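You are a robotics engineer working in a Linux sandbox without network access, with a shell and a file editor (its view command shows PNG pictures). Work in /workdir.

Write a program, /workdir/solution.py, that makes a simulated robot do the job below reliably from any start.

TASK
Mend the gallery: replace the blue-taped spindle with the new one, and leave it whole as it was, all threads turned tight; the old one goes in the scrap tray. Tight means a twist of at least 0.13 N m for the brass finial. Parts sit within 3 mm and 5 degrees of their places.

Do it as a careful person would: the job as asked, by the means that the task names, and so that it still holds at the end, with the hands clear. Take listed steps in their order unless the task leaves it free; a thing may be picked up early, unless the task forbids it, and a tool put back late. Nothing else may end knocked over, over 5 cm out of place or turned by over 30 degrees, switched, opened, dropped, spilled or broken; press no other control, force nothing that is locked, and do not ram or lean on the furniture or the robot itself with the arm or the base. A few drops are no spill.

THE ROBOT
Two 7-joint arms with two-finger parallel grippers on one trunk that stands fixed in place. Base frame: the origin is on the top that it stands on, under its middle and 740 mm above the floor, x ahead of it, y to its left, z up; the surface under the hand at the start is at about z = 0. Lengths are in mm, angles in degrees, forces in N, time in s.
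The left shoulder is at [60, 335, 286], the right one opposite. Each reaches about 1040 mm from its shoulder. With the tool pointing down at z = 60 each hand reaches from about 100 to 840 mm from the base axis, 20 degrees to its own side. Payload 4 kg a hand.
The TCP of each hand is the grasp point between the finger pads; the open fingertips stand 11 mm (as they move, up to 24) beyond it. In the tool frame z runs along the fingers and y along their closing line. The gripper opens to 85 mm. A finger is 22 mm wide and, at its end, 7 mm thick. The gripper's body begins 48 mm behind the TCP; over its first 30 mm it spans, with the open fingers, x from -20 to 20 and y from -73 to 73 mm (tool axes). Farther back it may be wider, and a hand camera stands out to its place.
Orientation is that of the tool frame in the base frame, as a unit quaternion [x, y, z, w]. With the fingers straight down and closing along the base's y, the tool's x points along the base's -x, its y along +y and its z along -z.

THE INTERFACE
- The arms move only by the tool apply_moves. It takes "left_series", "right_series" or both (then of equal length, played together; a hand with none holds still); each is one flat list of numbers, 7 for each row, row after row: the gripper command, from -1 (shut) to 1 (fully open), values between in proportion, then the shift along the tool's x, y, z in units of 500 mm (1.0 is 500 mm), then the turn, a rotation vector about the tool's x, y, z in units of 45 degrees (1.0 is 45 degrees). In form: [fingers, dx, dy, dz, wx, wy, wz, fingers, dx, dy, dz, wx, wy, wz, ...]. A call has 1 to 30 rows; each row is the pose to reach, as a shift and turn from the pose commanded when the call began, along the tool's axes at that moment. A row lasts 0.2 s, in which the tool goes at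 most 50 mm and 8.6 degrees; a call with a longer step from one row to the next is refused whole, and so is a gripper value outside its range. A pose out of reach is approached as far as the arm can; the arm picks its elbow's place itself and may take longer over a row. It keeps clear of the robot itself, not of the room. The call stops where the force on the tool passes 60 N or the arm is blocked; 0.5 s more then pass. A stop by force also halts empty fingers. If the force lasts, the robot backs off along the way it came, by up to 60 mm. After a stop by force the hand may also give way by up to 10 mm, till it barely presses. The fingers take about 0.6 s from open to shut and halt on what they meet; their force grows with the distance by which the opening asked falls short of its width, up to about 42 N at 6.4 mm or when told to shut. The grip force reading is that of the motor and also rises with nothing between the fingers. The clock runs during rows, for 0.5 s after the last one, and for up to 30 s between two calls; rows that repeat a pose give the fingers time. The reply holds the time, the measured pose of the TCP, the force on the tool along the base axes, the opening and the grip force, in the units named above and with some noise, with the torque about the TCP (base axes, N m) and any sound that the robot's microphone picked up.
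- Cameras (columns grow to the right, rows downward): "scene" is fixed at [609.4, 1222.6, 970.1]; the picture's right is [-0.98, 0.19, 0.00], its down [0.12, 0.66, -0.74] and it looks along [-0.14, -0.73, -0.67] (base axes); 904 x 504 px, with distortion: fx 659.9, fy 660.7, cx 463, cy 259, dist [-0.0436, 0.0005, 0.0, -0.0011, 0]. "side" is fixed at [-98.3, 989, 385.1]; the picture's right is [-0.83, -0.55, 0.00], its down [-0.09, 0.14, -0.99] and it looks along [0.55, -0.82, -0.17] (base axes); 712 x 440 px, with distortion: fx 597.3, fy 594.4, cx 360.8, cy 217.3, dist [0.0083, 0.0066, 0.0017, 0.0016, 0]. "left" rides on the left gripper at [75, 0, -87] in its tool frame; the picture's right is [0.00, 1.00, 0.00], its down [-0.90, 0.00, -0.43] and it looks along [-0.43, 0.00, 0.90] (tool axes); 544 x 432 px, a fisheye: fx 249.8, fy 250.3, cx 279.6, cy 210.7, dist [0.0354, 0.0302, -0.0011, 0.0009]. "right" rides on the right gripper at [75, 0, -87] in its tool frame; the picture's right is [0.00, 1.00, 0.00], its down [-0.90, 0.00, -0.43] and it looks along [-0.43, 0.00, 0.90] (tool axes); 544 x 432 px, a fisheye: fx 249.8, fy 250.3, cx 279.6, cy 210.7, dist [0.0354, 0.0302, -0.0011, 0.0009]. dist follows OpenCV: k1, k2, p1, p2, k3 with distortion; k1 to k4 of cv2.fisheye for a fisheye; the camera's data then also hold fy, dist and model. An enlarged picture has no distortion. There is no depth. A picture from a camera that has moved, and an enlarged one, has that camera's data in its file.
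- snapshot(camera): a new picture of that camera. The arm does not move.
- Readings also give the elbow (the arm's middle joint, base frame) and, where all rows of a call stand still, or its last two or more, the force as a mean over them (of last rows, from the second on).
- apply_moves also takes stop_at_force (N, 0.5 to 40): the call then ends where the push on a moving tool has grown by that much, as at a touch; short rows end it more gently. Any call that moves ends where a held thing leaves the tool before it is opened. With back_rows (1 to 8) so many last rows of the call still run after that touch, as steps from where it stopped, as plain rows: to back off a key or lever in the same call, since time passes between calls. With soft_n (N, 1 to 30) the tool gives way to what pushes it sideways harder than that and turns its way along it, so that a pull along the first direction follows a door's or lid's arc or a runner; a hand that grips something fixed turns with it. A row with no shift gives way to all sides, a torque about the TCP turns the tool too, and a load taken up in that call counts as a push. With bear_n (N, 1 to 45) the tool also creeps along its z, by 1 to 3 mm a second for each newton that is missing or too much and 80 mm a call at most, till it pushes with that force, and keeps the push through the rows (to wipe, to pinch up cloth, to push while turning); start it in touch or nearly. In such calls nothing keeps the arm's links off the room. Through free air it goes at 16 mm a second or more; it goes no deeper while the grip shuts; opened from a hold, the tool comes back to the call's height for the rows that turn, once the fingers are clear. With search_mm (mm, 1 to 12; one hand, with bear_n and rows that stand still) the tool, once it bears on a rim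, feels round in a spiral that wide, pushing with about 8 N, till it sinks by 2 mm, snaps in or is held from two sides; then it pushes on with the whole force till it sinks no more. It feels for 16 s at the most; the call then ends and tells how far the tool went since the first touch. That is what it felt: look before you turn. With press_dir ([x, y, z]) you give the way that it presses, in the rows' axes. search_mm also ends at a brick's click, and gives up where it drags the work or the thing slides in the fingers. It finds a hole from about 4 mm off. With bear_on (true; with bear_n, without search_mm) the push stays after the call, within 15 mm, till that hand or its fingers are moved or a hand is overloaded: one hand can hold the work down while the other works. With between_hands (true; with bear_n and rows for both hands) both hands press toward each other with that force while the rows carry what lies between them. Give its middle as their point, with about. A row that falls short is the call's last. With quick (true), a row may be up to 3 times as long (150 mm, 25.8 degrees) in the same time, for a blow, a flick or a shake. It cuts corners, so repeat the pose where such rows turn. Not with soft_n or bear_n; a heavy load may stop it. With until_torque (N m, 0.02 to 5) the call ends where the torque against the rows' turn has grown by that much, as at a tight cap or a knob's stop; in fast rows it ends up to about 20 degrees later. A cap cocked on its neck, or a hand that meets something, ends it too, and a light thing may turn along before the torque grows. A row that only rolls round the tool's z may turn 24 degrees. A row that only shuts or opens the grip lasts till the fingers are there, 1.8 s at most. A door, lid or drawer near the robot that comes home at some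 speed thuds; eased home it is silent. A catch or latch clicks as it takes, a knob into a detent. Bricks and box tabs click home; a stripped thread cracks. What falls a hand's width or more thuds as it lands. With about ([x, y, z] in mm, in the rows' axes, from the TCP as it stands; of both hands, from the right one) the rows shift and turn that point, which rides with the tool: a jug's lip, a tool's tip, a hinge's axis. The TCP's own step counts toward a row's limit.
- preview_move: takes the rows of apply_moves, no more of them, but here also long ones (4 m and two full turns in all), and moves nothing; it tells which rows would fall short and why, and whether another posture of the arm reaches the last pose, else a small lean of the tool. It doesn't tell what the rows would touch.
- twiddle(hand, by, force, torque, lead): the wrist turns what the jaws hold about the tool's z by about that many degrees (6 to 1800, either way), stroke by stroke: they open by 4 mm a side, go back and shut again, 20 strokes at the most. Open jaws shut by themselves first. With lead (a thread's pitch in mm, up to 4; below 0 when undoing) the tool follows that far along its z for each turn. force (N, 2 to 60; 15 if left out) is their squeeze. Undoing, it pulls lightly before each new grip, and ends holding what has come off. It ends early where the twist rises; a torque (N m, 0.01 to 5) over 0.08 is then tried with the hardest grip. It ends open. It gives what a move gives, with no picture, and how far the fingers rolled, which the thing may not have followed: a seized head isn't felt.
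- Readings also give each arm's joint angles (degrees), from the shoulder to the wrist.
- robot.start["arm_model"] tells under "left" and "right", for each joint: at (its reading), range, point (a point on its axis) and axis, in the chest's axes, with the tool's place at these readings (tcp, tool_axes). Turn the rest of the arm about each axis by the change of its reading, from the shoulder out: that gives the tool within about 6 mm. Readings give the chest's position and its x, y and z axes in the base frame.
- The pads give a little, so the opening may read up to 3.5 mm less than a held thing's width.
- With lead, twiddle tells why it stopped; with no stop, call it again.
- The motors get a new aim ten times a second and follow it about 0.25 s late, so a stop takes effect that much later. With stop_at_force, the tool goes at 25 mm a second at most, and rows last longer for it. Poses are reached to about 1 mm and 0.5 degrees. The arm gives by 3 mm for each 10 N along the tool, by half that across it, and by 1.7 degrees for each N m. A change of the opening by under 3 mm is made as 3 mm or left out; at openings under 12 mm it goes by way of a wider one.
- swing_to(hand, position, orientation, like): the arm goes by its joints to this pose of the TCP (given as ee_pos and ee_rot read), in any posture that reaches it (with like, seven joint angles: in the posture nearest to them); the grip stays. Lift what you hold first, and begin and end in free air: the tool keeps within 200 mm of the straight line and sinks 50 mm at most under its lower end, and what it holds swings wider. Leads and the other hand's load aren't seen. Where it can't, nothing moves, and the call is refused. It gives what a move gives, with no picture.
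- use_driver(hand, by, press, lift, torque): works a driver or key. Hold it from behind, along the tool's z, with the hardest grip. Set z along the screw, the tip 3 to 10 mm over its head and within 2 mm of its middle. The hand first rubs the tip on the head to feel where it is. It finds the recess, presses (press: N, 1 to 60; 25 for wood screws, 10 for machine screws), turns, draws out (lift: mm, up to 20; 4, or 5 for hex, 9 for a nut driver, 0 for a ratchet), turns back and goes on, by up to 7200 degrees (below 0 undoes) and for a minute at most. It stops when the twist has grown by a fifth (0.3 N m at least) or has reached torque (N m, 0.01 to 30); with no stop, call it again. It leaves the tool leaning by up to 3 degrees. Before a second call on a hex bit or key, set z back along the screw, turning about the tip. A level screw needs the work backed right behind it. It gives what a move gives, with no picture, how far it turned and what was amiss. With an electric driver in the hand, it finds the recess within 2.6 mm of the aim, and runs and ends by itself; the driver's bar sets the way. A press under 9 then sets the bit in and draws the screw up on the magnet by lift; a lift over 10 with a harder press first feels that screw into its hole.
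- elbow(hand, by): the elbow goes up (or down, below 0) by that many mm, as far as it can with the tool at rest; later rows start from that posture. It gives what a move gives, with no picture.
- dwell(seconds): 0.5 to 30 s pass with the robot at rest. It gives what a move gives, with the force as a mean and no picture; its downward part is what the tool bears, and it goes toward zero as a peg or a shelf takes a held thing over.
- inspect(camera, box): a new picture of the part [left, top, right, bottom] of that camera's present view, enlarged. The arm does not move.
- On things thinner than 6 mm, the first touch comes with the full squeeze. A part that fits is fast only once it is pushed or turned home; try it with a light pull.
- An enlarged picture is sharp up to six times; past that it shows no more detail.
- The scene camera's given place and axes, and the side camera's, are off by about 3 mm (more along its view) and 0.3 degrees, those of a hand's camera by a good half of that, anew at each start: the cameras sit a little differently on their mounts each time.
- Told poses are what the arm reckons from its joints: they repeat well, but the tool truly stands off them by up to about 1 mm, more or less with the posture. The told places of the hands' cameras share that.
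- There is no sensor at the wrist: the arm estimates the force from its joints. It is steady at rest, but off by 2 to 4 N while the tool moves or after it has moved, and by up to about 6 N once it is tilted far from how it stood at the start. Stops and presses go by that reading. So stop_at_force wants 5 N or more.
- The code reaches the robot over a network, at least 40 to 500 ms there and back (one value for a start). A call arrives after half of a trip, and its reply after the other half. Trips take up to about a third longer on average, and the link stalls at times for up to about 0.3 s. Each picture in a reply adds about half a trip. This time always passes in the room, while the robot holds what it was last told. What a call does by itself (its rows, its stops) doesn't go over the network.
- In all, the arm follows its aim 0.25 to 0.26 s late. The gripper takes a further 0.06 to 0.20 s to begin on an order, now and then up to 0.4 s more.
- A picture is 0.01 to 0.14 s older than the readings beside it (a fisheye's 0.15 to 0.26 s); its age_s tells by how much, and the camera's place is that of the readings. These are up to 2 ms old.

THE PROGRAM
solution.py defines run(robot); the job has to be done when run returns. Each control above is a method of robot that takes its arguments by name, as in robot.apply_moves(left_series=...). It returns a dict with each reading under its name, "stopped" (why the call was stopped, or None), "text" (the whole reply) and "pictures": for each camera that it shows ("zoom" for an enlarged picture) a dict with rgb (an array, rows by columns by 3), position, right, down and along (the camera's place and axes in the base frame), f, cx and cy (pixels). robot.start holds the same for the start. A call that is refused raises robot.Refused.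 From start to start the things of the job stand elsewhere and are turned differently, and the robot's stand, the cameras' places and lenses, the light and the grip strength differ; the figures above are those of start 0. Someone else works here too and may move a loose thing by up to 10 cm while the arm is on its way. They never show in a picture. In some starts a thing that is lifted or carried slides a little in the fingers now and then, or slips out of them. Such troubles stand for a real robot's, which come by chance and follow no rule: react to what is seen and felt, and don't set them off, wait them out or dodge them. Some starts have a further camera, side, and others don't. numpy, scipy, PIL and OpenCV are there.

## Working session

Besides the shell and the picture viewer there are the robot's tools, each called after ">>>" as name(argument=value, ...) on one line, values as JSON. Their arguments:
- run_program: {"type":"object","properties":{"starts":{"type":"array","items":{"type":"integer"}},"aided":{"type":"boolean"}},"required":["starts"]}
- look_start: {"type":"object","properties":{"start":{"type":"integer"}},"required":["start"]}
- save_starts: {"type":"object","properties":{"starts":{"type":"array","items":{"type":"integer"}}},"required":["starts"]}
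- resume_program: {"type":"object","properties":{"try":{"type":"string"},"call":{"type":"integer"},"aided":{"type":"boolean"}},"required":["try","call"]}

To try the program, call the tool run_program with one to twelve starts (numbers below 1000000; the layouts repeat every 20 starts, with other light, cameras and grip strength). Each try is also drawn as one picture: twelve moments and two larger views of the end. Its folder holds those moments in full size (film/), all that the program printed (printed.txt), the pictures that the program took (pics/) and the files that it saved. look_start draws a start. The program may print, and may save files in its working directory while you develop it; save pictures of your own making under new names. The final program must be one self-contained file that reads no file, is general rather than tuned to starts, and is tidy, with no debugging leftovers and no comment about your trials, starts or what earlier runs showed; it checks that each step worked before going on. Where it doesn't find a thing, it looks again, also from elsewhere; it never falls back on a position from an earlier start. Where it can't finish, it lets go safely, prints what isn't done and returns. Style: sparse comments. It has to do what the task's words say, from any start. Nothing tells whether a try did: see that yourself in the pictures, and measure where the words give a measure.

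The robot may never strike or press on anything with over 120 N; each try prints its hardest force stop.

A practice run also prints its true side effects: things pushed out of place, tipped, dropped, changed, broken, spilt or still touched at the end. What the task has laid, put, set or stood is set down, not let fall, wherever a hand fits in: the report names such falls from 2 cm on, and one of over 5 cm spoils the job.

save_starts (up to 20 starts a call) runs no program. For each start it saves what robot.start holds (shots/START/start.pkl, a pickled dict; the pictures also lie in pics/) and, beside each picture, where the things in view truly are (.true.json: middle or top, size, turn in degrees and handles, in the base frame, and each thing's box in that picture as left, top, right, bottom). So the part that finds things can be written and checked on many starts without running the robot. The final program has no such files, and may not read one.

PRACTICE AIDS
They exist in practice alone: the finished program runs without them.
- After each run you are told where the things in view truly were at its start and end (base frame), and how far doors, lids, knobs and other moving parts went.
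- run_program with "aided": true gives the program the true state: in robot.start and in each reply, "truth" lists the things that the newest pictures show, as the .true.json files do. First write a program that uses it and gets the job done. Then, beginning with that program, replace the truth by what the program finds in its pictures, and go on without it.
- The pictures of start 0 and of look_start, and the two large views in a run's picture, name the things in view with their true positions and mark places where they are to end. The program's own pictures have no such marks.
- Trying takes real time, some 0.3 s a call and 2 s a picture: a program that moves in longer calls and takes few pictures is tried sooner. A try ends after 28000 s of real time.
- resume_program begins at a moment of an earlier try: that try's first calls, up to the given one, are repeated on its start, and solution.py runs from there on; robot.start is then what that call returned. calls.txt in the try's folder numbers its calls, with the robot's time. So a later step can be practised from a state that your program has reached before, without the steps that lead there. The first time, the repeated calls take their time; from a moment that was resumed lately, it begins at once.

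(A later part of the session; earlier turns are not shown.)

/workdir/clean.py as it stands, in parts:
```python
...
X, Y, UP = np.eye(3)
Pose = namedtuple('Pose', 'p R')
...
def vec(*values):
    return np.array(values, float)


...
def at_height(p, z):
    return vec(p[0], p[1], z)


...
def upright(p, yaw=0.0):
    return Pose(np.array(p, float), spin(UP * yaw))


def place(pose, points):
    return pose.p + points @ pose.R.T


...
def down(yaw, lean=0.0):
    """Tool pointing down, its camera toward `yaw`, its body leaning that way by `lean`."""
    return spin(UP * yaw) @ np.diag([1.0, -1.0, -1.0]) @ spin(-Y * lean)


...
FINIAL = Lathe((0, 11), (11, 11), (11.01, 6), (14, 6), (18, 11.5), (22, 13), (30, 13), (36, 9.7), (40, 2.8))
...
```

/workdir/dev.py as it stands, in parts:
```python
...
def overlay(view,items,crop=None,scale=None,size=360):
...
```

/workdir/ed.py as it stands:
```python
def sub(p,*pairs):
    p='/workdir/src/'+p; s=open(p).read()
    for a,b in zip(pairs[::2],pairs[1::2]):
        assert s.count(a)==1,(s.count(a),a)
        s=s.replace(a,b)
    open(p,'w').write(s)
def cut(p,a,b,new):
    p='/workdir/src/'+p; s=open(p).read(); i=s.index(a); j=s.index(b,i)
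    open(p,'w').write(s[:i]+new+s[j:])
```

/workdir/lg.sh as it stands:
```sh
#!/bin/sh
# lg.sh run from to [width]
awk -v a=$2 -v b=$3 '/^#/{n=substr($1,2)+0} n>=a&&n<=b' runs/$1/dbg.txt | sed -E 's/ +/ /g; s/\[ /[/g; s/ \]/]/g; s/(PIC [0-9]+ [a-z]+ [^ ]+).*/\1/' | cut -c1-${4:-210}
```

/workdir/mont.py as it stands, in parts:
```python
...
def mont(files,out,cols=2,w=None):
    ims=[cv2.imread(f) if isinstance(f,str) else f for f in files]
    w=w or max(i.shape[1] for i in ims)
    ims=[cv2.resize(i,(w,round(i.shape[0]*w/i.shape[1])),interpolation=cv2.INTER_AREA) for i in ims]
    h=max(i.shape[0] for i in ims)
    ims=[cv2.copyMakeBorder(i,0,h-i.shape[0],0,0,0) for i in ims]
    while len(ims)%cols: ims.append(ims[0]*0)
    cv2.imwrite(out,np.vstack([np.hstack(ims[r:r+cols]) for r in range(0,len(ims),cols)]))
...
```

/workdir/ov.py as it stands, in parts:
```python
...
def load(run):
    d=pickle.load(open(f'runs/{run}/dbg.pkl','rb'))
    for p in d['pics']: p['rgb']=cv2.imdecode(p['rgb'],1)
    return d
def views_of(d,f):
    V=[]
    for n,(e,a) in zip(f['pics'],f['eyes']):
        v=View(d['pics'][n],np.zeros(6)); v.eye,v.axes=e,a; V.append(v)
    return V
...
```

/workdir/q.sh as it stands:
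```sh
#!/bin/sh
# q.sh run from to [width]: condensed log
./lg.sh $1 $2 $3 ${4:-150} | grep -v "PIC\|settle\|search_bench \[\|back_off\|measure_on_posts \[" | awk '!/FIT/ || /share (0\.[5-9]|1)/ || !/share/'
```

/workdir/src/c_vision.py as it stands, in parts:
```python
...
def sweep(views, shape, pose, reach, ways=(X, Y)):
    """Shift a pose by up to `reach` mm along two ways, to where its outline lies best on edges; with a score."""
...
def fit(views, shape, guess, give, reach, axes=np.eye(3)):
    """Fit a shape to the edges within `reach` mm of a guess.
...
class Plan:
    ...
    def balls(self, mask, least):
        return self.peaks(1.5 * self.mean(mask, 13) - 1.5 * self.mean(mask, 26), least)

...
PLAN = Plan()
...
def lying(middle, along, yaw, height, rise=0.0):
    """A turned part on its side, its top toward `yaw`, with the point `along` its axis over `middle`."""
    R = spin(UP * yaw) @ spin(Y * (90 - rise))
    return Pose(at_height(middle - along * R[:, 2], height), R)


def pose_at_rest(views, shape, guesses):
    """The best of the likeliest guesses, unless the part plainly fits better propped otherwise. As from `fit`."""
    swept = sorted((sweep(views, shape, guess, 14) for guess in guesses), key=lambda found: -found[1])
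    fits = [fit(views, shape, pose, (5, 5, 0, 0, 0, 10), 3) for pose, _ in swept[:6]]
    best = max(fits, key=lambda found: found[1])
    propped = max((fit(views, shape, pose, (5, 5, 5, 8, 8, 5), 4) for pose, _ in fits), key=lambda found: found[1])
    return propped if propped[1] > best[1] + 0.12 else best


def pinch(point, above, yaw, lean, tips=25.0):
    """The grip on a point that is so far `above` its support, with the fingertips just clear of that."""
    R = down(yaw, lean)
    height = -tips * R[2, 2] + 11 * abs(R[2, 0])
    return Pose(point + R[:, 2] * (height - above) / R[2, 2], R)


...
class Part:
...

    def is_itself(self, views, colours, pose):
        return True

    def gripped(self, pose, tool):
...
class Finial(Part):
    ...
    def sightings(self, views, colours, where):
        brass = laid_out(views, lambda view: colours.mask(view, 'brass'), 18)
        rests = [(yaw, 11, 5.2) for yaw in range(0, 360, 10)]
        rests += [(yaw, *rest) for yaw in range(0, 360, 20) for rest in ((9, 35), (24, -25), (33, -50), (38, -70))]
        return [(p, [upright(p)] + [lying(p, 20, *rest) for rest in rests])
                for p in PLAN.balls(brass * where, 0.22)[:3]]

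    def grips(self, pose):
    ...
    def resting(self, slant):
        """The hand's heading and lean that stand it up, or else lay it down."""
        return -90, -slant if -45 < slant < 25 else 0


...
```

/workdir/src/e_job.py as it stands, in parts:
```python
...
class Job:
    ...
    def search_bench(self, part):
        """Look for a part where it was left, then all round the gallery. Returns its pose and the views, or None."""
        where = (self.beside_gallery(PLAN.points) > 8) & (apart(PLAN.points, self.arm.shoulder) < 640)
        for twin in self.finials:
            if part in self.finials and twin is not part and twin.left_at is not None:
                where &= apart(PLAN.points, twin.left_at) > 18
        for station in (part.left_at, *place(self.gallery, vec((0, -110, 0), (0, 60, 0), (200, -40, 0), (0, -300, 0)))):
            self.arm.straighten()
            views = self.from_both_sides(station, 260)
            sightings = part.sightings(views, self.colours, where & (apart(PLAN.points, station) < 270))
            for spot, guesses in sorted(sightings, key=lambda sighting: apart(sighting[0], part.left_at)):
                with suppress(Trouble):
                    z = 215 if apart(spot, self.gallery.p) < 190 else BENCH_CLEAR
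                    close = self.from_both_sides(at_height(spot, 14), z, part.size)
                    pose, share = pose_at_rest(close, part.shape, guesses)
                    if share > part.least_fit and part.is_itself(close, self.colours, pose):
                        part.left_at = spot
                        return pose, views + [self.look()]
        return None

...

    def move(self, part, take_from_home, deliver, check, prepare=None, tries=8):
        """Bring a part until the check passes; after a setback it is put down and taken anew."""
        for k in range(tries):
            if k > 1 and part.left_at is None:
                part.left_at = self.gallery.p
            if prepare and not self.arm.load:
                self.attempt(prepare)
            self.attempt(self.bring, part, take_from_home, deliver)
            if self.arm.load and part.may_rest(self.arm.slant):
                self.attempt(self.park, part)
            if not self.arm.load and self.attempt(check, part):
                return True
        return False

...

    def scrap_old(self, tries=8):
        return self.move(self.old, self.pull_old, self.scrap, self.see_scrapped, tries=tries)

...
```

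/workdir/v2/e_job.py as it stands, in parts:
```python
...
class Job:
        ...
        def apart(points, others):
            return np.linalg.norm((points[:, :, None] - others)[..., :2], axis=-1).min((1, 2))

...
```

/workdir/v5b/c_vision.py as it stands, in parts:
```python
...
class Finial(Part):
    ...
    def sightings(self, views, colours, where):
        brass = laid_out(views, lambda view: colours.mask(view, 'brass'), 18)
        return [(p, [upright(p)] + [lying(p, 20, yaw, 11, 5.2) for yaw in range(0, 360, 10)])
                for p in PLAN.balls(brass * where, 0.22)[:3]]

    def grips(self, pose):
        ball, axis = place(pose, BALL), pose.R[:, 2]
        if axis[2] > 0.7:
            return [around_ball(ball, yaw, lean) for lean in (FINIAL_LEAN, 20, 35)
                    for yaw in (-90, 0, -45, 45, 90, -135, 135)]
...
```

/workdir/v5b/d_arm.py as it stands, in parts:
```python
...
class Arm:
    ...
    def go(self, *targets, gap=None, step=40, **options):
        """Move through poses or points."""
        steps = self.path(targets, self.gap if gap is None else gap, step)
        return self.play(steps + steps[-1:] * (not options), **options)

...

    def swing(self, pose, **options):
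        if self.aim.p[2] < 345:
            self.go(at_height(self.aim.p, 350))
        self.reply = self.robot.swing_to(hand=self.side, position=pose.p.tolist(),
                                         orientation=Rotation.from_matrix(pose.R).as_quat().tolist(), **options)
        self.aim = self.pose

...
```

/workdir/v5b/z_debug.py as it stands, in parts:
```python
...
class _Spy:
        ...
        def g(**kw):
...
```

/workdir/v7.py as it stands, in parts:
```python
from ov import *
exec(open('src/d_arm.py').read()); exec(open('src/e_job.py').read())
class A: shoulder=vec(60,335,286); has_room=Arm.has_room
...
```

```bash
cd /workdir && ./q.sh 046_start19 180 198 230 | grep -v "FIT.*pose_at_rest.*share 0.[5-7]" | head -40; echo; ./q.sh 046_start8 210 224 230 | grep -v "FIT.*pose_at_rest.*share 0.[5-7]" | head -30;  echo; ./lg.sh 046_start8 253 264 230
```

```text
 FIT 121 finial_test/cycle/search_bench/pose_at_rest FINIAL [380.08 92.35 11.] d [0.08 1.81 0.] rot [-0. -0. 0.66] share 0.99
 FIT 125 finial_test/cycle/search_bench/pose_at_rest FINIAL [380.03 92.35 11.] d [4.36 2.11 0.] rot [0. 0. -9.28] share 0.99
 FIT 127 finial_test/cycle/search_bench/pose_at_rest FINIAL [379.99 91.75 10.87] d [-0.09 -0.6 -0.13] rot [-2.87 13.16 -1.47] share 0.99
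 FIT 131 finial_test/cycle/search_bench/pose_at_rest FINIAL [380. 91.76 10.93] d [-0.03 -0.59 -0.07] rot [-2.87 13.3 -1.56] share 1.00
 FIT 133 finial_test/cycle/pick_up/spare_in SPINDLE [481.92 216.77 14.] d [1.92 2.77 0.] rot [0. 0. 0.] share 0.88
#184 PREVIEW every row is in reach
#185 498.3 finial_test/cycle/pick_up/reach_in [381.4 62.3 295.] e [1. -0.5 0.] yaw -89.2 [-0.3 15.2] F [0.1, 0.4, 0.7] Mz -0.09 w 38.0 0.0 j [31 26 -26 79 19 90 31] 
#188 514.1 finial_test/cycle/pick_up/reach_in/feel [380.7 63.2 26.8] e [0.3 0.4 -0.2] yaw -89.3 [-0.3 15.2] F [-0.9, 0.2, 2.7] Mz -0.12 w 38.0 0.1 j [34 47 -20 100 31 52 16] 
#190 516.6 finial_test/cycle/pick_up/take_off_bench/take/grip [380.9 63.1 27.2] e [0.5 0.3 0.2] yaw -89.3 [-0.3 15.2] F [-0.6, 0.3, 2.4] Mz -0.11 w 25.6 29.7 j [34 47 -20 100 31 52 16] 
 FIT 134 finial_test/cycle/pick_up/take_off_bench/take FINIAL [380.42 91.65 11.] d [0.34 -0.7 0.] rot [0. 0. -0.23] share 0.52
#192 PREVIEW every row is in reach
#193 522.9 finial_test/cycle/deliver/raise_over [463.1 305. 212.1] e [0.6 1.2 1.2] yaw -89.3 [0.3 -53.5] F [0.7, -2.0, -6.6] Mz 0.28 w 25.6 29.7 j [-58 54 -40 98 -32 72 131] 
#194 525.0 finial_test/cycle/deliver/release [384.1 192.8 211.6] e [0.3 0.5 0.7] yaw -89.5 [0.1 -53.5] F [0.8, -2.3, -4.2] Mz 0.21 w 25.6 29.9 j [-58 49 -47 123 -42 52 140] 
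#195 526.7 finial_test/cycle/deliver/release [384.3 189.9 141.1] e [0. 0. 0.] yaw -90.0 [0.1 -50.2] F [0.7, -1.7, -4.8] Mz 0.22 w 25.6 30.1 j [-52 53 -44 124 -39 40 142] stopped in row 4 (left hand): the force on the tool passed i
FAILED bring far finial | stopped in row 4 (left hand): the force on the tool passed its limit at 94 N (the readings are from after the stop); the commanded pose is now the mea | t 528.6 #196
#197 530.4 finial_test/cycle/straighten/swing [384.2 191.3 349.9] e [-0.1 1.4 -0.1] yaw -90.0 [0. -50.4] F [0.6, -2.5, -6.7] Mz 0.3 w 25.6 29.9 j [-64 24 -55 113 -44 72 120] 
#198 SWING 537.9 [-0.2, 2.2, 1.0, 95.3, -0.2, 82.4, 1.0] None

#210 564.2 finial_test/cycle/pick_up/reach_in [336.9 82.2 295.6] e [0.7 -0.7 0.6] yaw -92.8 [0.4 14.7] F [-0.1, 0.5, 0.8] Mz -0.16 w 38.4 0.1 j [30 20 -28 89 18 86 32] 
#213 579.8 finial_test/cycle/pick_up/reach_in/feel [336.3 82.6 27.6] e [0.1 -0.3 0.6] yaw -92.6 [0.3 14.8] F [0.8, 0.1, 0.0] Mz 0.01 w 38.4 0.1 j [37 43 -19 110 32 46 14] 
#215 582.1 finial_test/cycle/pick_up/take_off_bench/take/grip [336.3 82.4 27.9] e [0.1 -0.5 0.9] yaw -92.6 [0.3 14.8] F [0.7, -0.3, 0.0] Mz 0.0 w 25.6 22.2 j [37 43 -20 110 32 46 14] 
 FIT 162 finial_test/cycle/pick_up/take_off_bench/take FINIAL [337.84 111.03 11.] d [0.16 -1.41 0.] rot [-0. -0. 0.06] share 0.67
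#217 PREVIEW every row is in reach
#218 587.9 finial_test/cycle/deliver/raise_over [412.9 304.4 212.1] e [0.2 -0.1 1.] yaw -89.7 [0. -53.7] F [0.4, 1.7, -1.4] Mz -0.38 w 25.6 22.3 j [-61 50 -37 107 -33 72 138] 
#219 590.1 finial_test/cycle/deliver/release [266.7 191.9 211.5] e [-0.3 -0.8 0.4] yaw -89.9 [-0.4 -53.8] F [0.0, 3.0, 0.4] Mz -0.22 w 25.6 22.6 j [-67 44 -42 141 -43 51 156] 
#220 591.6 finial_test/cycle/deliver/release [267.1 192.6 146.3] e [0. 0. 0.] yaw -92.1 [-1.6 -51.3] F [-0.9, 2.7, -6.8] Mz -0.15 w 25.6 22.8 j [-66 55 -47 141 -35 33 151] stopped in row 4 (left hand): the force on the tool passed
FAILED bring far finial | stopped in row 4 (left hand): the force on the tool passed its limit at 60 N (the readings are from after the stop); the commanded pose is now the mea | t 593.2 #221
#222 594.9 finial_test/cycle/straighten/swing [265.6 199.9 352.5] e [-1.5 7.3 2.5] yaw -91.5 [-1. -52.3] F [0.1, 0.8, -0.9] Mz -0.32 w 25.6 22.9 j [-94 17 -69 129 -43 82 134] 
#223 SWING 604.5 [-13.1, 3.1, -12.5, 94.3, 0.5, 82.8, 0.6] None
#224 PREVIEW every row is in reach

#253 678.9 finial_test/cycle/deliver/release/grip [194.3 284. 223.1] e [0.3 -0.6 1.1] yaw -89.7 [-0.1 -53.8] F [2.3, 2.3, 0.6] Mz -0.71 w 30.4 0.2 j [-86 38 -33 137 -21 70 156] 
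#254 680.4 finial_test/cycle/deliver/release/grip [194.3 284. 223.] e [0.3 -0.6 1.] yaw -89.7 [-0.1 -53.8] F [2.3, 2.4, 0.5] Mz -0.71 w 84.8 0.0 j [-86 38 -33 137 -21 70 156] 
#255 681.4 finial_test/cycle/deliver/release [194.2 284.1 230.2] e [0.2 -0.5 0.2] yaw -89.9 [-0.3 -53.8] F [0.3, 1.5, -1.4] Mz -0.46 w 84.8 0.1 j [-86 37 -34 137 -22 71 156] 
DROP far finial [-107. -6. 192.] #255
#256 682.1 finial_test/cycle/straighten/swing [194.2 284. 230.1] e [0. 0. 0.] yaw -89.7 [-0.1 -53.8] F [0.2, 1.5, -1.4] Mz -0.43 w 84.8 0.1 j [-86 37 -34 137 -22 71 156] stopped in row 1 (left hand): the arm was blocked (arm near 
#257 682.9 finial_test/cycle/search_bench/straighten/swing [194.2 284. 230.1] e [0. 0. 0.] yaw -89.7 [-0.1 -53.8] F [-0.6, 1.9, -0.8] Mz -0.28 w 84.8 0.0 j [-86 37 -34 137 -22 71 156] stopped in row 1 (left hand): the arm was bloc
#258 683.8 finial_test/cycle/back_off/grip [194.2 284. 230.1] e [0. 0. 0.] yaw -89.7 [-0.1 -53.8] F [-0.6, 1.9, -0.9] Mz -0.31 w 84.8 0.1 j [-86 37 -34 137 -22 71 156] 
#259 684.8 finial_test/cycle/back_off [194.2 284. 230.1] e [0. 0. 0.] yaw -89.7 [-0.1 -53.8] F [-0.7, 1.9, -0.9] Mz -0.31 w 84.8 0.1 j [-86 37 -34 137 -22 71 156] 
FAILED bring far finial | stopped in row 1 (left hand): the arm was blocked (arm near the robot's body); the commanded pose is now the measured one | t 684.8 #259
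#260 685.6 finial_test/cycle/straighten/swing [194.2 284. 230.1] e [0. 0. 0.] yaw -89.7 [-0.1 -53.8] F [-0.6, 1.9, -0.8] Mz -0.32 w 84.8 0.1 j [-86 37 -34 137 -22 71 156] stopped in row 1 (left hand): the arm was blocked (arm near
#261 686.4 finial_test/cycle/search_bench/straighten/swing [194.2 284. 230.1] e [0. 0. 0.] yaw -89.7 [-0.1 -53.8] F [-0.6, 1.9, -0.9] Mz -0.3 w 84.8 0.0 j [-86 37 -34 137 -22 71 156] stopped in row 1 (left hand): the arm was block
#262 687.3 finial_test/cycle/back_off/grip [194.2 284. 230.1] e [0. 0. 0.] yaw -89.7 [-0.1 -53.8] F [-0.6, 1.9, -0.8] Mz -0.31 w 84.8 0.1 j [-86 37 -34 137 -22 71 156] 
#263 688.3 finial_test/cycle/back_off [194.2 284. 230.1] e [0. 0. 0.] yaw -89.7 [-0.1 -53.8] F [-0.6, 1.9, -0.8] Mz -0.33 w 84.8 0.1 j [-86 37 -34 137 -22 71 156] 
FAILED bring far finial | stopped in row 1 (left hand): the arm was blocked (arm near the robot's body); the commanded pose is now the measured one | t 688.3 #263
#264 689.1 finial_test/cycle/straighten/swing [194.2 284. 230.1] e [0. 0. 0.] yaw -89.7 [-0.1 -53.8] F [-0.7, 1.9, -0.9] Mz -0.31 w 84.8 0.0 j [-86 37 -34 137 -22 71 156] stopped in row 1 (left hand): the arm was blocked (arm near
```

```bash
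cd /workdir && python3 -c "
import pickle
s=pickle.load(open('shots/18/start.pkl','rb'))
for k,v in s['arm_model']['left'].items(): print(k,v)
"; cat > ev.sh <<'E'
#!/bin/sh
# ev.sh run from to: events only
./lg.sh $1 $2 $3 400 | sed 's#finial_test/##; s#cycle/##; s#take_off_bench/##' | awk '/pose_at_rest/{ if ($NF>b){b=$NF;l=$0}; next} {if(l){print l;l="";b=0}} /DROP|FAILED|take\/grip|take FIN|feel .*stopped|raise_over|MOVED|slipped|left the/{print} /PREVIEW left/{n++} /PREVIEW every/{if(n)print "  (" n " previews short)"; n=0}' | sed -E 's/ e \[[^]]*\]//; s/ F \[[^]]*\] Mz [^ ]+//' | cut -c1-${4:-150}
E
chmod +x ev.sh; ./ev.sh 046_start18 93 190; echo; ./ev.sh 046_start0 138 266
```

```text
at [-3.48, 16.41, 33.56, 77.6, -8.99, 88.67, -143.78]
range [[-175.0, 175.0], [-126.0, 126.0], [-175.0, 175.0], [2.0, 145.0], [-175.0, 175.0], [-117.0, 117.0], [-175.0, 175.0]]
point [[60.0, 330.0, -128.3], [59.7, 335.4, 0.0], [118.6, 345.3, 201.9], [181.6, 343.9, 402.7], [353.5, 461.7, 396.7], [439.1, 524.1, 394.2], [439.1, 523.9, 226.7]]
axis [[0.0, 0.0, -1.0], [-0.0608, 0.9982, 0.0], [0.2819, 0.0172, 0.9593], [-0.58, 0.7995, 0.1561], [0.807, 0.5901, -0.0239], [-0.5903, 0.8072, 0.0], [-0.0005, -0.0004, -1.0]]
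slides [False, False, False, False, False, False, False]
tcp [439.0, 523.9, 84.7]
tool_axes [[-1.0, 0.0007, 0.0005], [0.0007, 1.0, -0.0004], [-0.0005, -0.0004, -1.0]]
DROP far finial [77. -44. 192.] #93
 FIT 65 search_bench/pose_at_rest FINIAL [417.74 -30.46 41.77] d [2.32 0.26 3.77] rot [-1.91 2.98 7.45] share 0.74
#110 282.4 pick_up/take/grip [423.6 -28.6 52.] yaw 16.8 [-14.2 -4.1] w 0.0 24.4 j [40 49 6 82 -19 59 -42] 
FAILED bring far finial | the far finial is not between the fingers | t 286.2 #112
 FIT 72 search_bench/pose_at_rest FINIAL [416.88 -50.07 11.] d [0.08 -0.08 0.] rot [-0. 0. -0.39] share 1.00
  (1 previews short)
#127 331.9 pick_up/reach_in/feel [424.4 -23.2 32.8] yaw 39.5 [-11.1 -9.8] w 62.5 0.4 j [39 48 7 91 -26 48 -55] stopped in row 8 (left hand): the force
FAILED bring far finial | something is in the way to the far finial | t 335.9 #129
 FIT 92 search_bench/pose_at_rest FINIAL [416.57 -50.14 10.63] d [0.08 0.01 -0.37] rot [3.96 12.18 1.46] share 1.00
#143 378.5 pick_up/reach_in/feel [420.2 -29.7 44.8] yaw 79.1 [3.7 19.3] w 37.7 0.1 j [65 54 22 78 -2 63 -128] stopped in row 5 (left hand): the force 
FAILED bring far finial | something is in the way to the far finial | t 382.1 #145
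 FIT 99 search_bench/pose_at_rest FINIAL [416.76 -49.77 11.] d [-0.03 -0.4 0.] rot [-0. 0. -0.89] share 0.99
#159 425.1 pick_up/reach_in/feel [421.6 -24.6 42.5] yaw 78.9 [0.2 -0.] w 37.7 0.2 j [52 45 13 94 -14 43 -112] stopped in row 6 (left hand): the force 
FAILED bring far finial | something is in the way to the far finial | t 428.9 #161
 FIT 111 search_bench/pose_at_rest FINIAL [416.26 -50.13 11.] d [-0.28 -0.76 0.] rot [0. -0. -0.17] share 0.99
#177 476.3 pick_up/take/grip [422.2 -15.2 26.3] yaw 79.9 [-6. -34.] w 25.5 31.2 j [18 48 -7 111 -70 34 -38] 
 FIT 124 pick_up/take FINIAL [415.83 -48.41 11.] d [-0.42 1.71 0.] rot [0. -0. 0.03] share 0.57
FAILED bring far finial | the far finial is held askew | t 479.4 #179
 MOVED True [-17.8 -0.5 32.6] slant 43.6 hold [-17. -0.4 35.3]
#185 492.7 park/set_down/feel [379. 71. 41.6] yaw -90.0 [0.1 0.1] w 25.5 30.5 j [32 38 -10 112 12 31 40] stopped in row 13 (left hand): the force on t

DROP far finial [-109. -3. 191.] #138
 FIT 100 search_bench/pose_at_rest FINIAL [233.01 358.07 33.36] d [2.92 1.54 0.36] rot [7.44 -5.99 -0.98] share 0.27
 FIT 111 search_bench/pose_at_rest FINIAL [214.05 412.62 26.13] d [-0.21 2.23 2.13] rot [7. -3.89 -2.35] share 0.27
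 FIT 127 search_bench/pose_at_rest FINIAL [506.41 298.67 37.99] d [-0.63 0.6 -0.01] rot [-3.9 -5.56 0.45] share 0.35
 FIT 134 search_bench/pose_at_rest FINIAL [198.02 418.05 6.61] d [-0.68 -1.12 -4.39] rot [-1.79 -0.32 1.8] share 0.28
 FIT 147 search_bench/pose_at_rest FINIAL [154.92 412.1 32.94] d [0.31 -0.09 -0.06] rot [0.62 -0.25 -0.16] share 0.02
 FIT 154 search_bench/pose_at_rest FINIAL [189.71 64.04 11.] d [0.64 0.04 0.] rot [-0. -0. 3.51] share 1.00
  (1 previews short)
#185 534.2 pick_up/take/grip [204.5 85.1 25.4] yaw 53.5 [-0.1 -0.1] w 25.7 41.8 j [-80 -50 -114 135 -72 48 -34] 
 FIT 165 pick_up/take FINIAL [189.98 65.11 11.] d [0.27 1.08 0.] rot [-0. -0. -0.13] share 0.69
  (2 previews short)
#190 539.8 deliver/raise_over [461.9 377.4 208.5] yaw 89.8 [-0.5 -8.1] w 0.0 32.4 j [-150 -37 -108 100 -42 78 -37] stopped in row 16 (left hand): the 
FAILED bring far finial | the far finial slipped out of the fingers | t 542.5 #192
 FIT 173 search_bench/pose_at_rest FINIAL [512.72 271.06 11.54] d [0.08 0.38 0.54] rot [0.16 -11.01 -1.47] share 0.96
#207 598.3 pick_up/reach_in/feel [515.6 298. 44.5] yaw 84.2 [0.4 -0.3] w 37.5 0.1 j [14 40 15 105 -16 37 -73] stopped in row 16 (left hand): the force
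FAILED bring far finial | something is in the way to the far finial | t 602.4 #209
 FIT 189 search_bench/pose_at_rest FINIAL [513.79 274.6 30.87] d [-0.26 2.12 6.87] rot [-7.33 13.66 -8.56] share 0.84
#227 653.6 pick_up/take/grip [516.1 290.1 50.3] yaw -86.1 [0.2 0.3] w 0.0 33.5 j [-3 40 -12 103 13 38 69] 
FAILED bring far finial | the far finial is not between the fingers | t 657.8 #229
 FIT 201 search_bench/pose_at_rest FINIAL [514.73 287.93 43.2] d [3.05 -0.54 5.2] rot [2.25 8.43 -5.85] share 0.75
#245 701.4 pick_up/take/grip [510.1 286.1 51.8] yaw -113.5 [5.9 13.6] w 0.0 34.0 j [10 39 -8 108 35 37 68] 
FAILED bring far finial | the far finial is not between the fingers | t 705.7 #247
 FIT 211 search_bench/pose_at_rest FINIAL [516.04 287.89 38.] d [2.11 -1.12 0.] rot [0. 0. 14.47] share 0.81
#263 750.4 pick_up/take/grip [516. 290.5 50.1] yaw -85.5 [0.2 0.1] w 0.0 32.0 j [-1 40 -9 103 10 37 72] 
FAILED bring far finial | the far finial is not between the fingers | t 754.6 #265
```

```bash
cd /workdir && ./ev.sh 046_start2 78 280 140 | grep -v "share 0\.[0-4]"; echo; ./ev.sh 046_start6 94 180 140| grep -v "share 0\.[0-4]"; echo; ./ev.sh 046_start15 94 208 140| grep -v "share 0\.[0-4]"
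```

```text
#84 229.2 pick_up/take/grip [310.3 338. 31.5] yaw -90.0 [0. 32.9] w 0.0 19.9 j [33 42 -2 134 53 38 4] 
FAILED bring far finial | the far finial is not between the fingers | t 233.2 #86
 FIT 63 search_bench/pose_at_rest FINIAL [254.87 366.95 0.] d [-0. -0.17 0.] rot [0. 0. -8.23] share 0.95
#101 270.1 pick_up/take/grip [256.7 365.5 32.6] yaw -44.6 [-14. 13.7] w 25.6 24.7 j [16 34 11 139 15 24 24] 
 FIT 76 pick_up/take FINIAL [255.79 366.61 0.] d [0.92 -0.34 0.] rot [0. 0. -0.] share 0.72
#104 274.6 deliver/raise_over [413.4 439.9 213.7] yaw 16.6 [-18.5 -5.7] w 25.6 25.3 j [-1 29 25 91 -9 82 12] 
DROP far finial [-42. -87. 192.] #109
 FIT 77 search_bench/pose_at_rest FINIAL [258.28 354.55 11.] d [0.4 -0. 0.] rot [0. -0. -1.42] share 1.00
#124 321.8 pick_up/take/grip [243.1 338.4 27.7] yaw 178.7 [-19.5 0.6] w 26.9 24.5 j [13 36 20 137 -18 30 -156] 
FAILED bring far finial | the far finial is not where it should be | t 324.9 #126
#127 327.4 park/reserve_spot [252.6 341.6 259.7] yaw 134.1 [-10.4 10.7] w 0.0 19.5 j [53 -6 40 122 12 76 -152] stopped in row 9 (left hand):
FAILED park far finial | the far finial slipped out of the fingers | t 329.4 #129
 FIT 91 search_bench/pose_at_rest FINIAL [333.97 270.24 11.] d [0.56 0.87 0.] rot [0. -0. 2.03] share 0.99
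  (1 previews short)
#146 374.9 pick_up/take/grip [313.3 269.2 28.] yaw -178.1 [-19.6 -0.8] w 25.6 25.1 j [141 -88 87 124 67 92 92] 
 FIT 104 pick_up/take FINIAL [333.45 269.81 11.] d [-0.52 -0.43 0.] rot [-0. 0. -0.09] share 0.82
#148 376.6 back_off [312.9 269.5 119.1] yaw -178.1 [-19.4 -0.8] w 0.0 18.6 j [140 -78 77 121 53 96 93] stopped in row 5 (left hand): the hel
FAILED bring far finial | the far finial is held askew | t 376.6 #148
 FIT 111 search_bench/pose_at_rest FINIAL [298.71 330.3 9.56] d [-0.02 0.07 -1.44] rot [2.58 6.36 -0.81] share 1.00
#167 431.2 pick_up/take/grip [283.6 315. 27.] yaw -134.7 [-13.7 -14.1] w 25.6 24.2 j [-21 37 -12 133 -9 27 154] 
 FIT 118 pick_up/take FINIAL [298.72 329.52 11.] d [-0.01 -0.71 0.] rot [-0. 0. -0.03] share 0.90
FAILED bring far finial | the far finial is held askew | t 434.2 #169
 MOVED True [-25.2 -0.5 7.8] slant 103.6 hold [-24.1 -0.8 7.8]
#175 448.9 park/set_down/feel [328.4 217.8 28.2] yaw -90.0 [-0.2 -0.2] w 25.6 24.5 j [7 34 -20 135 39 17 28] stopped in row 14 (left hand): 
 FIT 126 search_bench/pose_at_rest FINIAL [327.81 253.44 11.] d [-0.19 0.03 0.] rot [0. -0. 0.28] share 1.00
#193 496.3 pick_up/take/grip [327.8 223.6 26.8] yaw -90.1 [-0.2 14.5] w 25.6 24.4 j [15 39 -26 129 50 37 6] 
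 FIT 142 pick_up/take FINIAL [328.42 251.61 11.] d [0.62 -1.84 0.] rot [-0. -0. -0.1] share 0.77
#196 502.1 deliver/raise_over [412.2 453. 209.8] yaw -90.3 [-0.1 -53.9] w 25.6 25.1 j [-71 60 -41 84 -19 91 130] 
DROP far finial [90. -28. 192.] #201
 FIT 264 search_bench/pose_at_rest FINIAL [522.71 32.13 33.] d [-0.52 0.47 0.] rot [0. 0. 5.57] share 0.59
#274 722.3 pick_up/reach_in/feel [520.5 27.6 78.9] yaw -49.4 [-0.1 -0.2] w 57.5 0.1 j [33 46 0 82 0 52 17] stopped in row 28 (left hand): th
FAILED bring far finial | something is in the way to the far finial | t 725.5 #276

DROP far finial [78. -42. 192.] #94
 FIT 59 search_bench/pose_at_rest FINIAL [426.21 -21.41 11.] d [0.83 1.39 0.] rot [-0. 0. 3.98] share 1.00
  (2 previews short)
#110 283.8 pick_up/reach_in/feel [403. 3. 41.1] yaw 104.0 [8.2 -33.5] w 62.4 0.2 j [35 42 12 129 -114 39 -20] stopped in row 7 (left hand): 
FAILED bring far finial | something is in the way to the far finial | t 287.3 #112
 FIT 72 search_bench/pose_at_rest FINIAL [425.86 -21.22 11.] d [1.1 1.33 0.] rot [0. -0. 4.] share 0.95
  (5 previews short)
#133 339.0 pick_up/take/grip [409.9 -9.3 24.5] yaw -126.0 [-0.1 -0.2] w 40.9 33.4 j [33 46 -17 98 20 39 65] 
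 FIT 85 pick_up/take FINIAL [424.97 -20.9 11.] d [-0.89 0.32 0.] rot [0. 0. -0.24] share 0.52
FAILED bring far finial | the far finial is held askew | t 341.9 #135
#138 349.2 park/hover [372.6 91.1 259.7] yaw -78.6 [-0.3 2.2] w 0.0 24.2 j [28 16 -13 97 5 69 36] stopped in row 11 (left hand): the held th
FAILED park far finial | the far finial slipped out of the fingers | t 351.1 #140
FAILED bring far finial | the far finial was not found | t 431.8 #176

DROP far finial [-49. -79. 192.] #94
 FIT 60 search_bench/pose_at_rest FINIAL [299.64 210.49 0.] d [0.51 -0.39 0.] rot [0. 0. -9.98] share 0.93
#111 278.4 pick_up/take/grip [300.2 209.5 33.] yaw -90.1 [0. 8.1] w 25.6 41.9 j [37 31 4 136 15 18 42] 
 FIT 73 pick_up/take FINIAL [300.05 210.62 0.] d [0.41 0.13 0.] rot [0. 0. -0.] share 0.73
#114 281.7 deliver/raise_over [401.8 259.8 225.7] yaw -37.9 [-6.3 4.9] w 0.0 33.6 j [24 16 12 104 0 67 26] stopped in row 12 (left hand): th
FAILED bring far finial | the far finial slipped out of the fingers | t 283.6 #116
 FIT 142 search_bench/pose_at_rest FINIAL [382.37 -147.07 13.81] d [2.57 0.29 2.81] rot [-6.96 8.63 5.23] share 0.92
#171 434.8 pick_up/take/grip [375.6 -111.7 27.2] yaw 100.9 [6.7 -33.9] w 25.6 41.6 j [12 58 -45 118 -35 -18 -96] 
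 FIT 147 pick_up/take FINIAL [381.44 -144.83 11.] d [-0.65 1.8 0.] rot [-0. 0. -0.08] share 0.78
FAILED bring far finial | the far finial is held askew | t 437.7 #173
 MOVED True [-17.1 -0.6 33.2] slant 54.5 hold [-19.6 0.3 33.1]
#179 451.7 park/set_down/feel [378.3 72.5 40.3] yaw -89.8 [-0.3 -0.2] w 25.6 41.3 j [22 40 -23 112 27 33 26] stopped in row 14 (left hand): 
 FIT 163 search_bench/pose_at_rest FINIAL [384.64 94.11 11.] d [-0.09 -0.31 0.] rot [-0.58 -13.54 1.52] share 1.00
#197 499.8 pick_up/take/grip [385.3 64.9 26.6] yaw -87.9 [-0.4 14.9] w 25.6 41.7 j [33 47 -21 100 32 52 15] 
 FIT 169 pick_up/take FINIAL [384.19 93.39 11.] d [-0.54 -1.03 0.] rot [-0. 0. 0.06] share 0.58
#200 505.5 deliver/raise_over [461. 302.9 210.] yaw -90.0 [0.2 -53.8] w 25.6 41.7 j [-60 56 -45 99 -28 70 128] 
DROP far finial [-34. -98. 123.] #205
```

```bash
cd /workdir && python3 - <<'E'
from ed import *
cut('c_vision.py','def pose_at_rest(','def pinch(','''def pose_at_rest(views, shape, guesses, propped_guesses):
    """The best of the likeliest guesses, unless the part plainly fits better propped otherwise. As from `fit`."""
    def likeliest(poses):
        swept = sorted((sweep(views, shape, pose, 14) for pose in poses), key=lambda found: -found[1])
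        return [fit(views, shape, pose, (5, 5, 0, 0, 0, 10), 3) for pose, _ in swept[:6]]

    fits = likeliest(guesses)
    best = max(fits, key=lambda found: found[1])
    propped = max((fit(views, shape, pose, (5, 5, 5, 8, 8, 5), 4) for pose, _ in fits + likeliest(propped_guesses)),
                  key=lambda found: found[1])
    return propped if propped[1] > best[1] + 0.12 else best


''')
sub('c_vision.py',
'''        rests = [(yaw, 11, 5.2) for yaw in range(0, 360, 10)]
        rests += [(yaw, *rest) for yaw in range(0, 360, 20) for rest in ((9, 35), (24, -25), (33, -50), (38, -70))]
        return [(p, [upright(p)] + [lying(p, 20, *rest) for rest in rests])
                for p in PLAN.balls(brass * where, 0.22)[:3]]
''','''        return [(p, [upright(p)] + [lying(p, 20, yaw, 11, 5.2) for yaw in range(0, 360, 10)])
                for p in PLAN.balls(brass * where, 0.22)[:3]]

    def propped_at(self, spot):
        rests = (9, 35), (24, -25), (33, -50), (38, -70)
        return [lying(spot, 20, yaw, *rest) for yaw in range(0, 360, 20) for rest in rests]
''',
'''    def is_itself(self, views, colours, pose):
        return True
''','''    def propped_at(self, spot):
        return []

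    def is_itself(self, views, colours, pose):
        return True
''',
'''        """The hand's heading and lean that stand it up, or else lay it down."""
        return -90, -slant if -45 < slant < 25 else 0
''','''        """The hand's heading and lean that stand it up, or else lay it down with its top away from the shoulder."""
        if -45 < slant < 25:
            return -90, -slant
        return -90 if slant > 0 else -135, 0
''')
sub('e_job.py','pose_at_rest(close, part.shape, guesses)','pose_at_rest(close, part.shape, guesses, part.propped_at(spot))',
'self.arm.shoulder) < 640)','self.arm.shoulder) < 720)',
'prepare=None, tries=8):','prepare=None, tries=12):',
'def scrap_old(self, tries=8):','def scrap_old(self, tries=12):')
sub('d_arm.py','''    def swing(self, pose, **options):
        if self.aim.p[2] < 345:
            self.go(at_height(self.aim.p, 350))
''','''    def rise(self, z):
        """Straight up or, where the robot's own shoulder blocks that, up and forward."""
        try:
            self.go(at_height(self.aim.p, z))
        except Trouble:
            self.go(at_height(self.aim.p + 100 * X, z))

    def swing(self, pose, **options):
        if self.aim.p[2] < 345:
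            self.rise(350)
''')
E
sh mk.sh; cat > t14.py <<'E'
from ov import *
import time
for r,rng in (('045_start26015',(343,420)),('045_start20018',(252,270)),('046_start18',(93,112)),('046_start0',(192,266))):
    d=load(r); seen=[]; ims=[]
    for f in d['fits']:
        c=d['pics'][f['pics'][0]]['call']
        if f['who'].endswith('pose_at_rest') and rng[0]<c<rng[1] and tuple(f['pics']) not in seen:
            seen.append(tuple(f['pics'])); V=views_of(d,f)
            F=[g for g in d['fits'] if g['pics']==f['pics']]
            spot=at_height(place(Pose(*f['guess']),20*UP),0)
            if r.endswith('15') and apart(spot,vec(467,200,0))>25: continue
            t=time.time(); p,s=pose_at_rest(V,FINIAL,[upright(spot)]+[lying(spot,20,k,11,5.2) for k in range(0,360,10)],Finial('a',0).propped_at(spot))
            print(r,c,'old %.2f'%max(g['share'] for g in F),'new %.2f'%s,place(p,20*UP).round(1),p.R[:,2].round(2),'%.1fs'%(time.time()-t))
            IM=globals().setdefault('IM',[]); IM+=[overlay(v,[(FINIAL,p)],size=250) for v in V]
mont(IM,'pics/m.png',6,250)
E
python3 t14.py
```

```text
1570 clean.py
045_start26015 355 old 0.54 new 0.98 [465.7 200.9  20.9] [-0.47 -0.02 -0.88] 8.2s
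045_start26015 367 old 0.52 new 0.99 [465.5 200.8  20.7] [-0.47 -0.02 -0.88] 7.6s
045_start26015 375 old 0.49 new 0.99 [465.3 200.9  20.3] [-0.47 -0.02 -0.88] 7.9s
045_start26015 393 old 0.47 new 0.98 [465.6 201.   20.5] [-0.47 -0.02 -0.88] 7.3s
045_start26015 409 old 0.49 new 0.99 [465.1 201.3  20. ] [-0.47 -0.02 -0.88] 7.9s
045_start20018 260 old 1.00 new 0.98 [289.7 230.1  12.8] [0.86 0.5  0.09] 7.1s
046_start18 99 old 0.74 new 1.00 [420.6 -31.   12.8] [0.19 0.98 0.09] 7.0s
046_start0 200 old 0.96 new 0.95 [514.7 290.5  12.8] [0.1  0.99 0.09] 7.8s
046_start0 215 old 0.84 new 0.97 [514.7 290.2  12.8] [0.11 0.99 0.09] 6.3s
046_start0 235 old 0.75 new 0.99 [514.4 290.3  12.8] [0.11 0.99 0.09] 7.0s
046_start0 253 old 0.81 new 0.96 [514.5 290.2  12.8] [0.11 0.99 0.09] 6.4s
```

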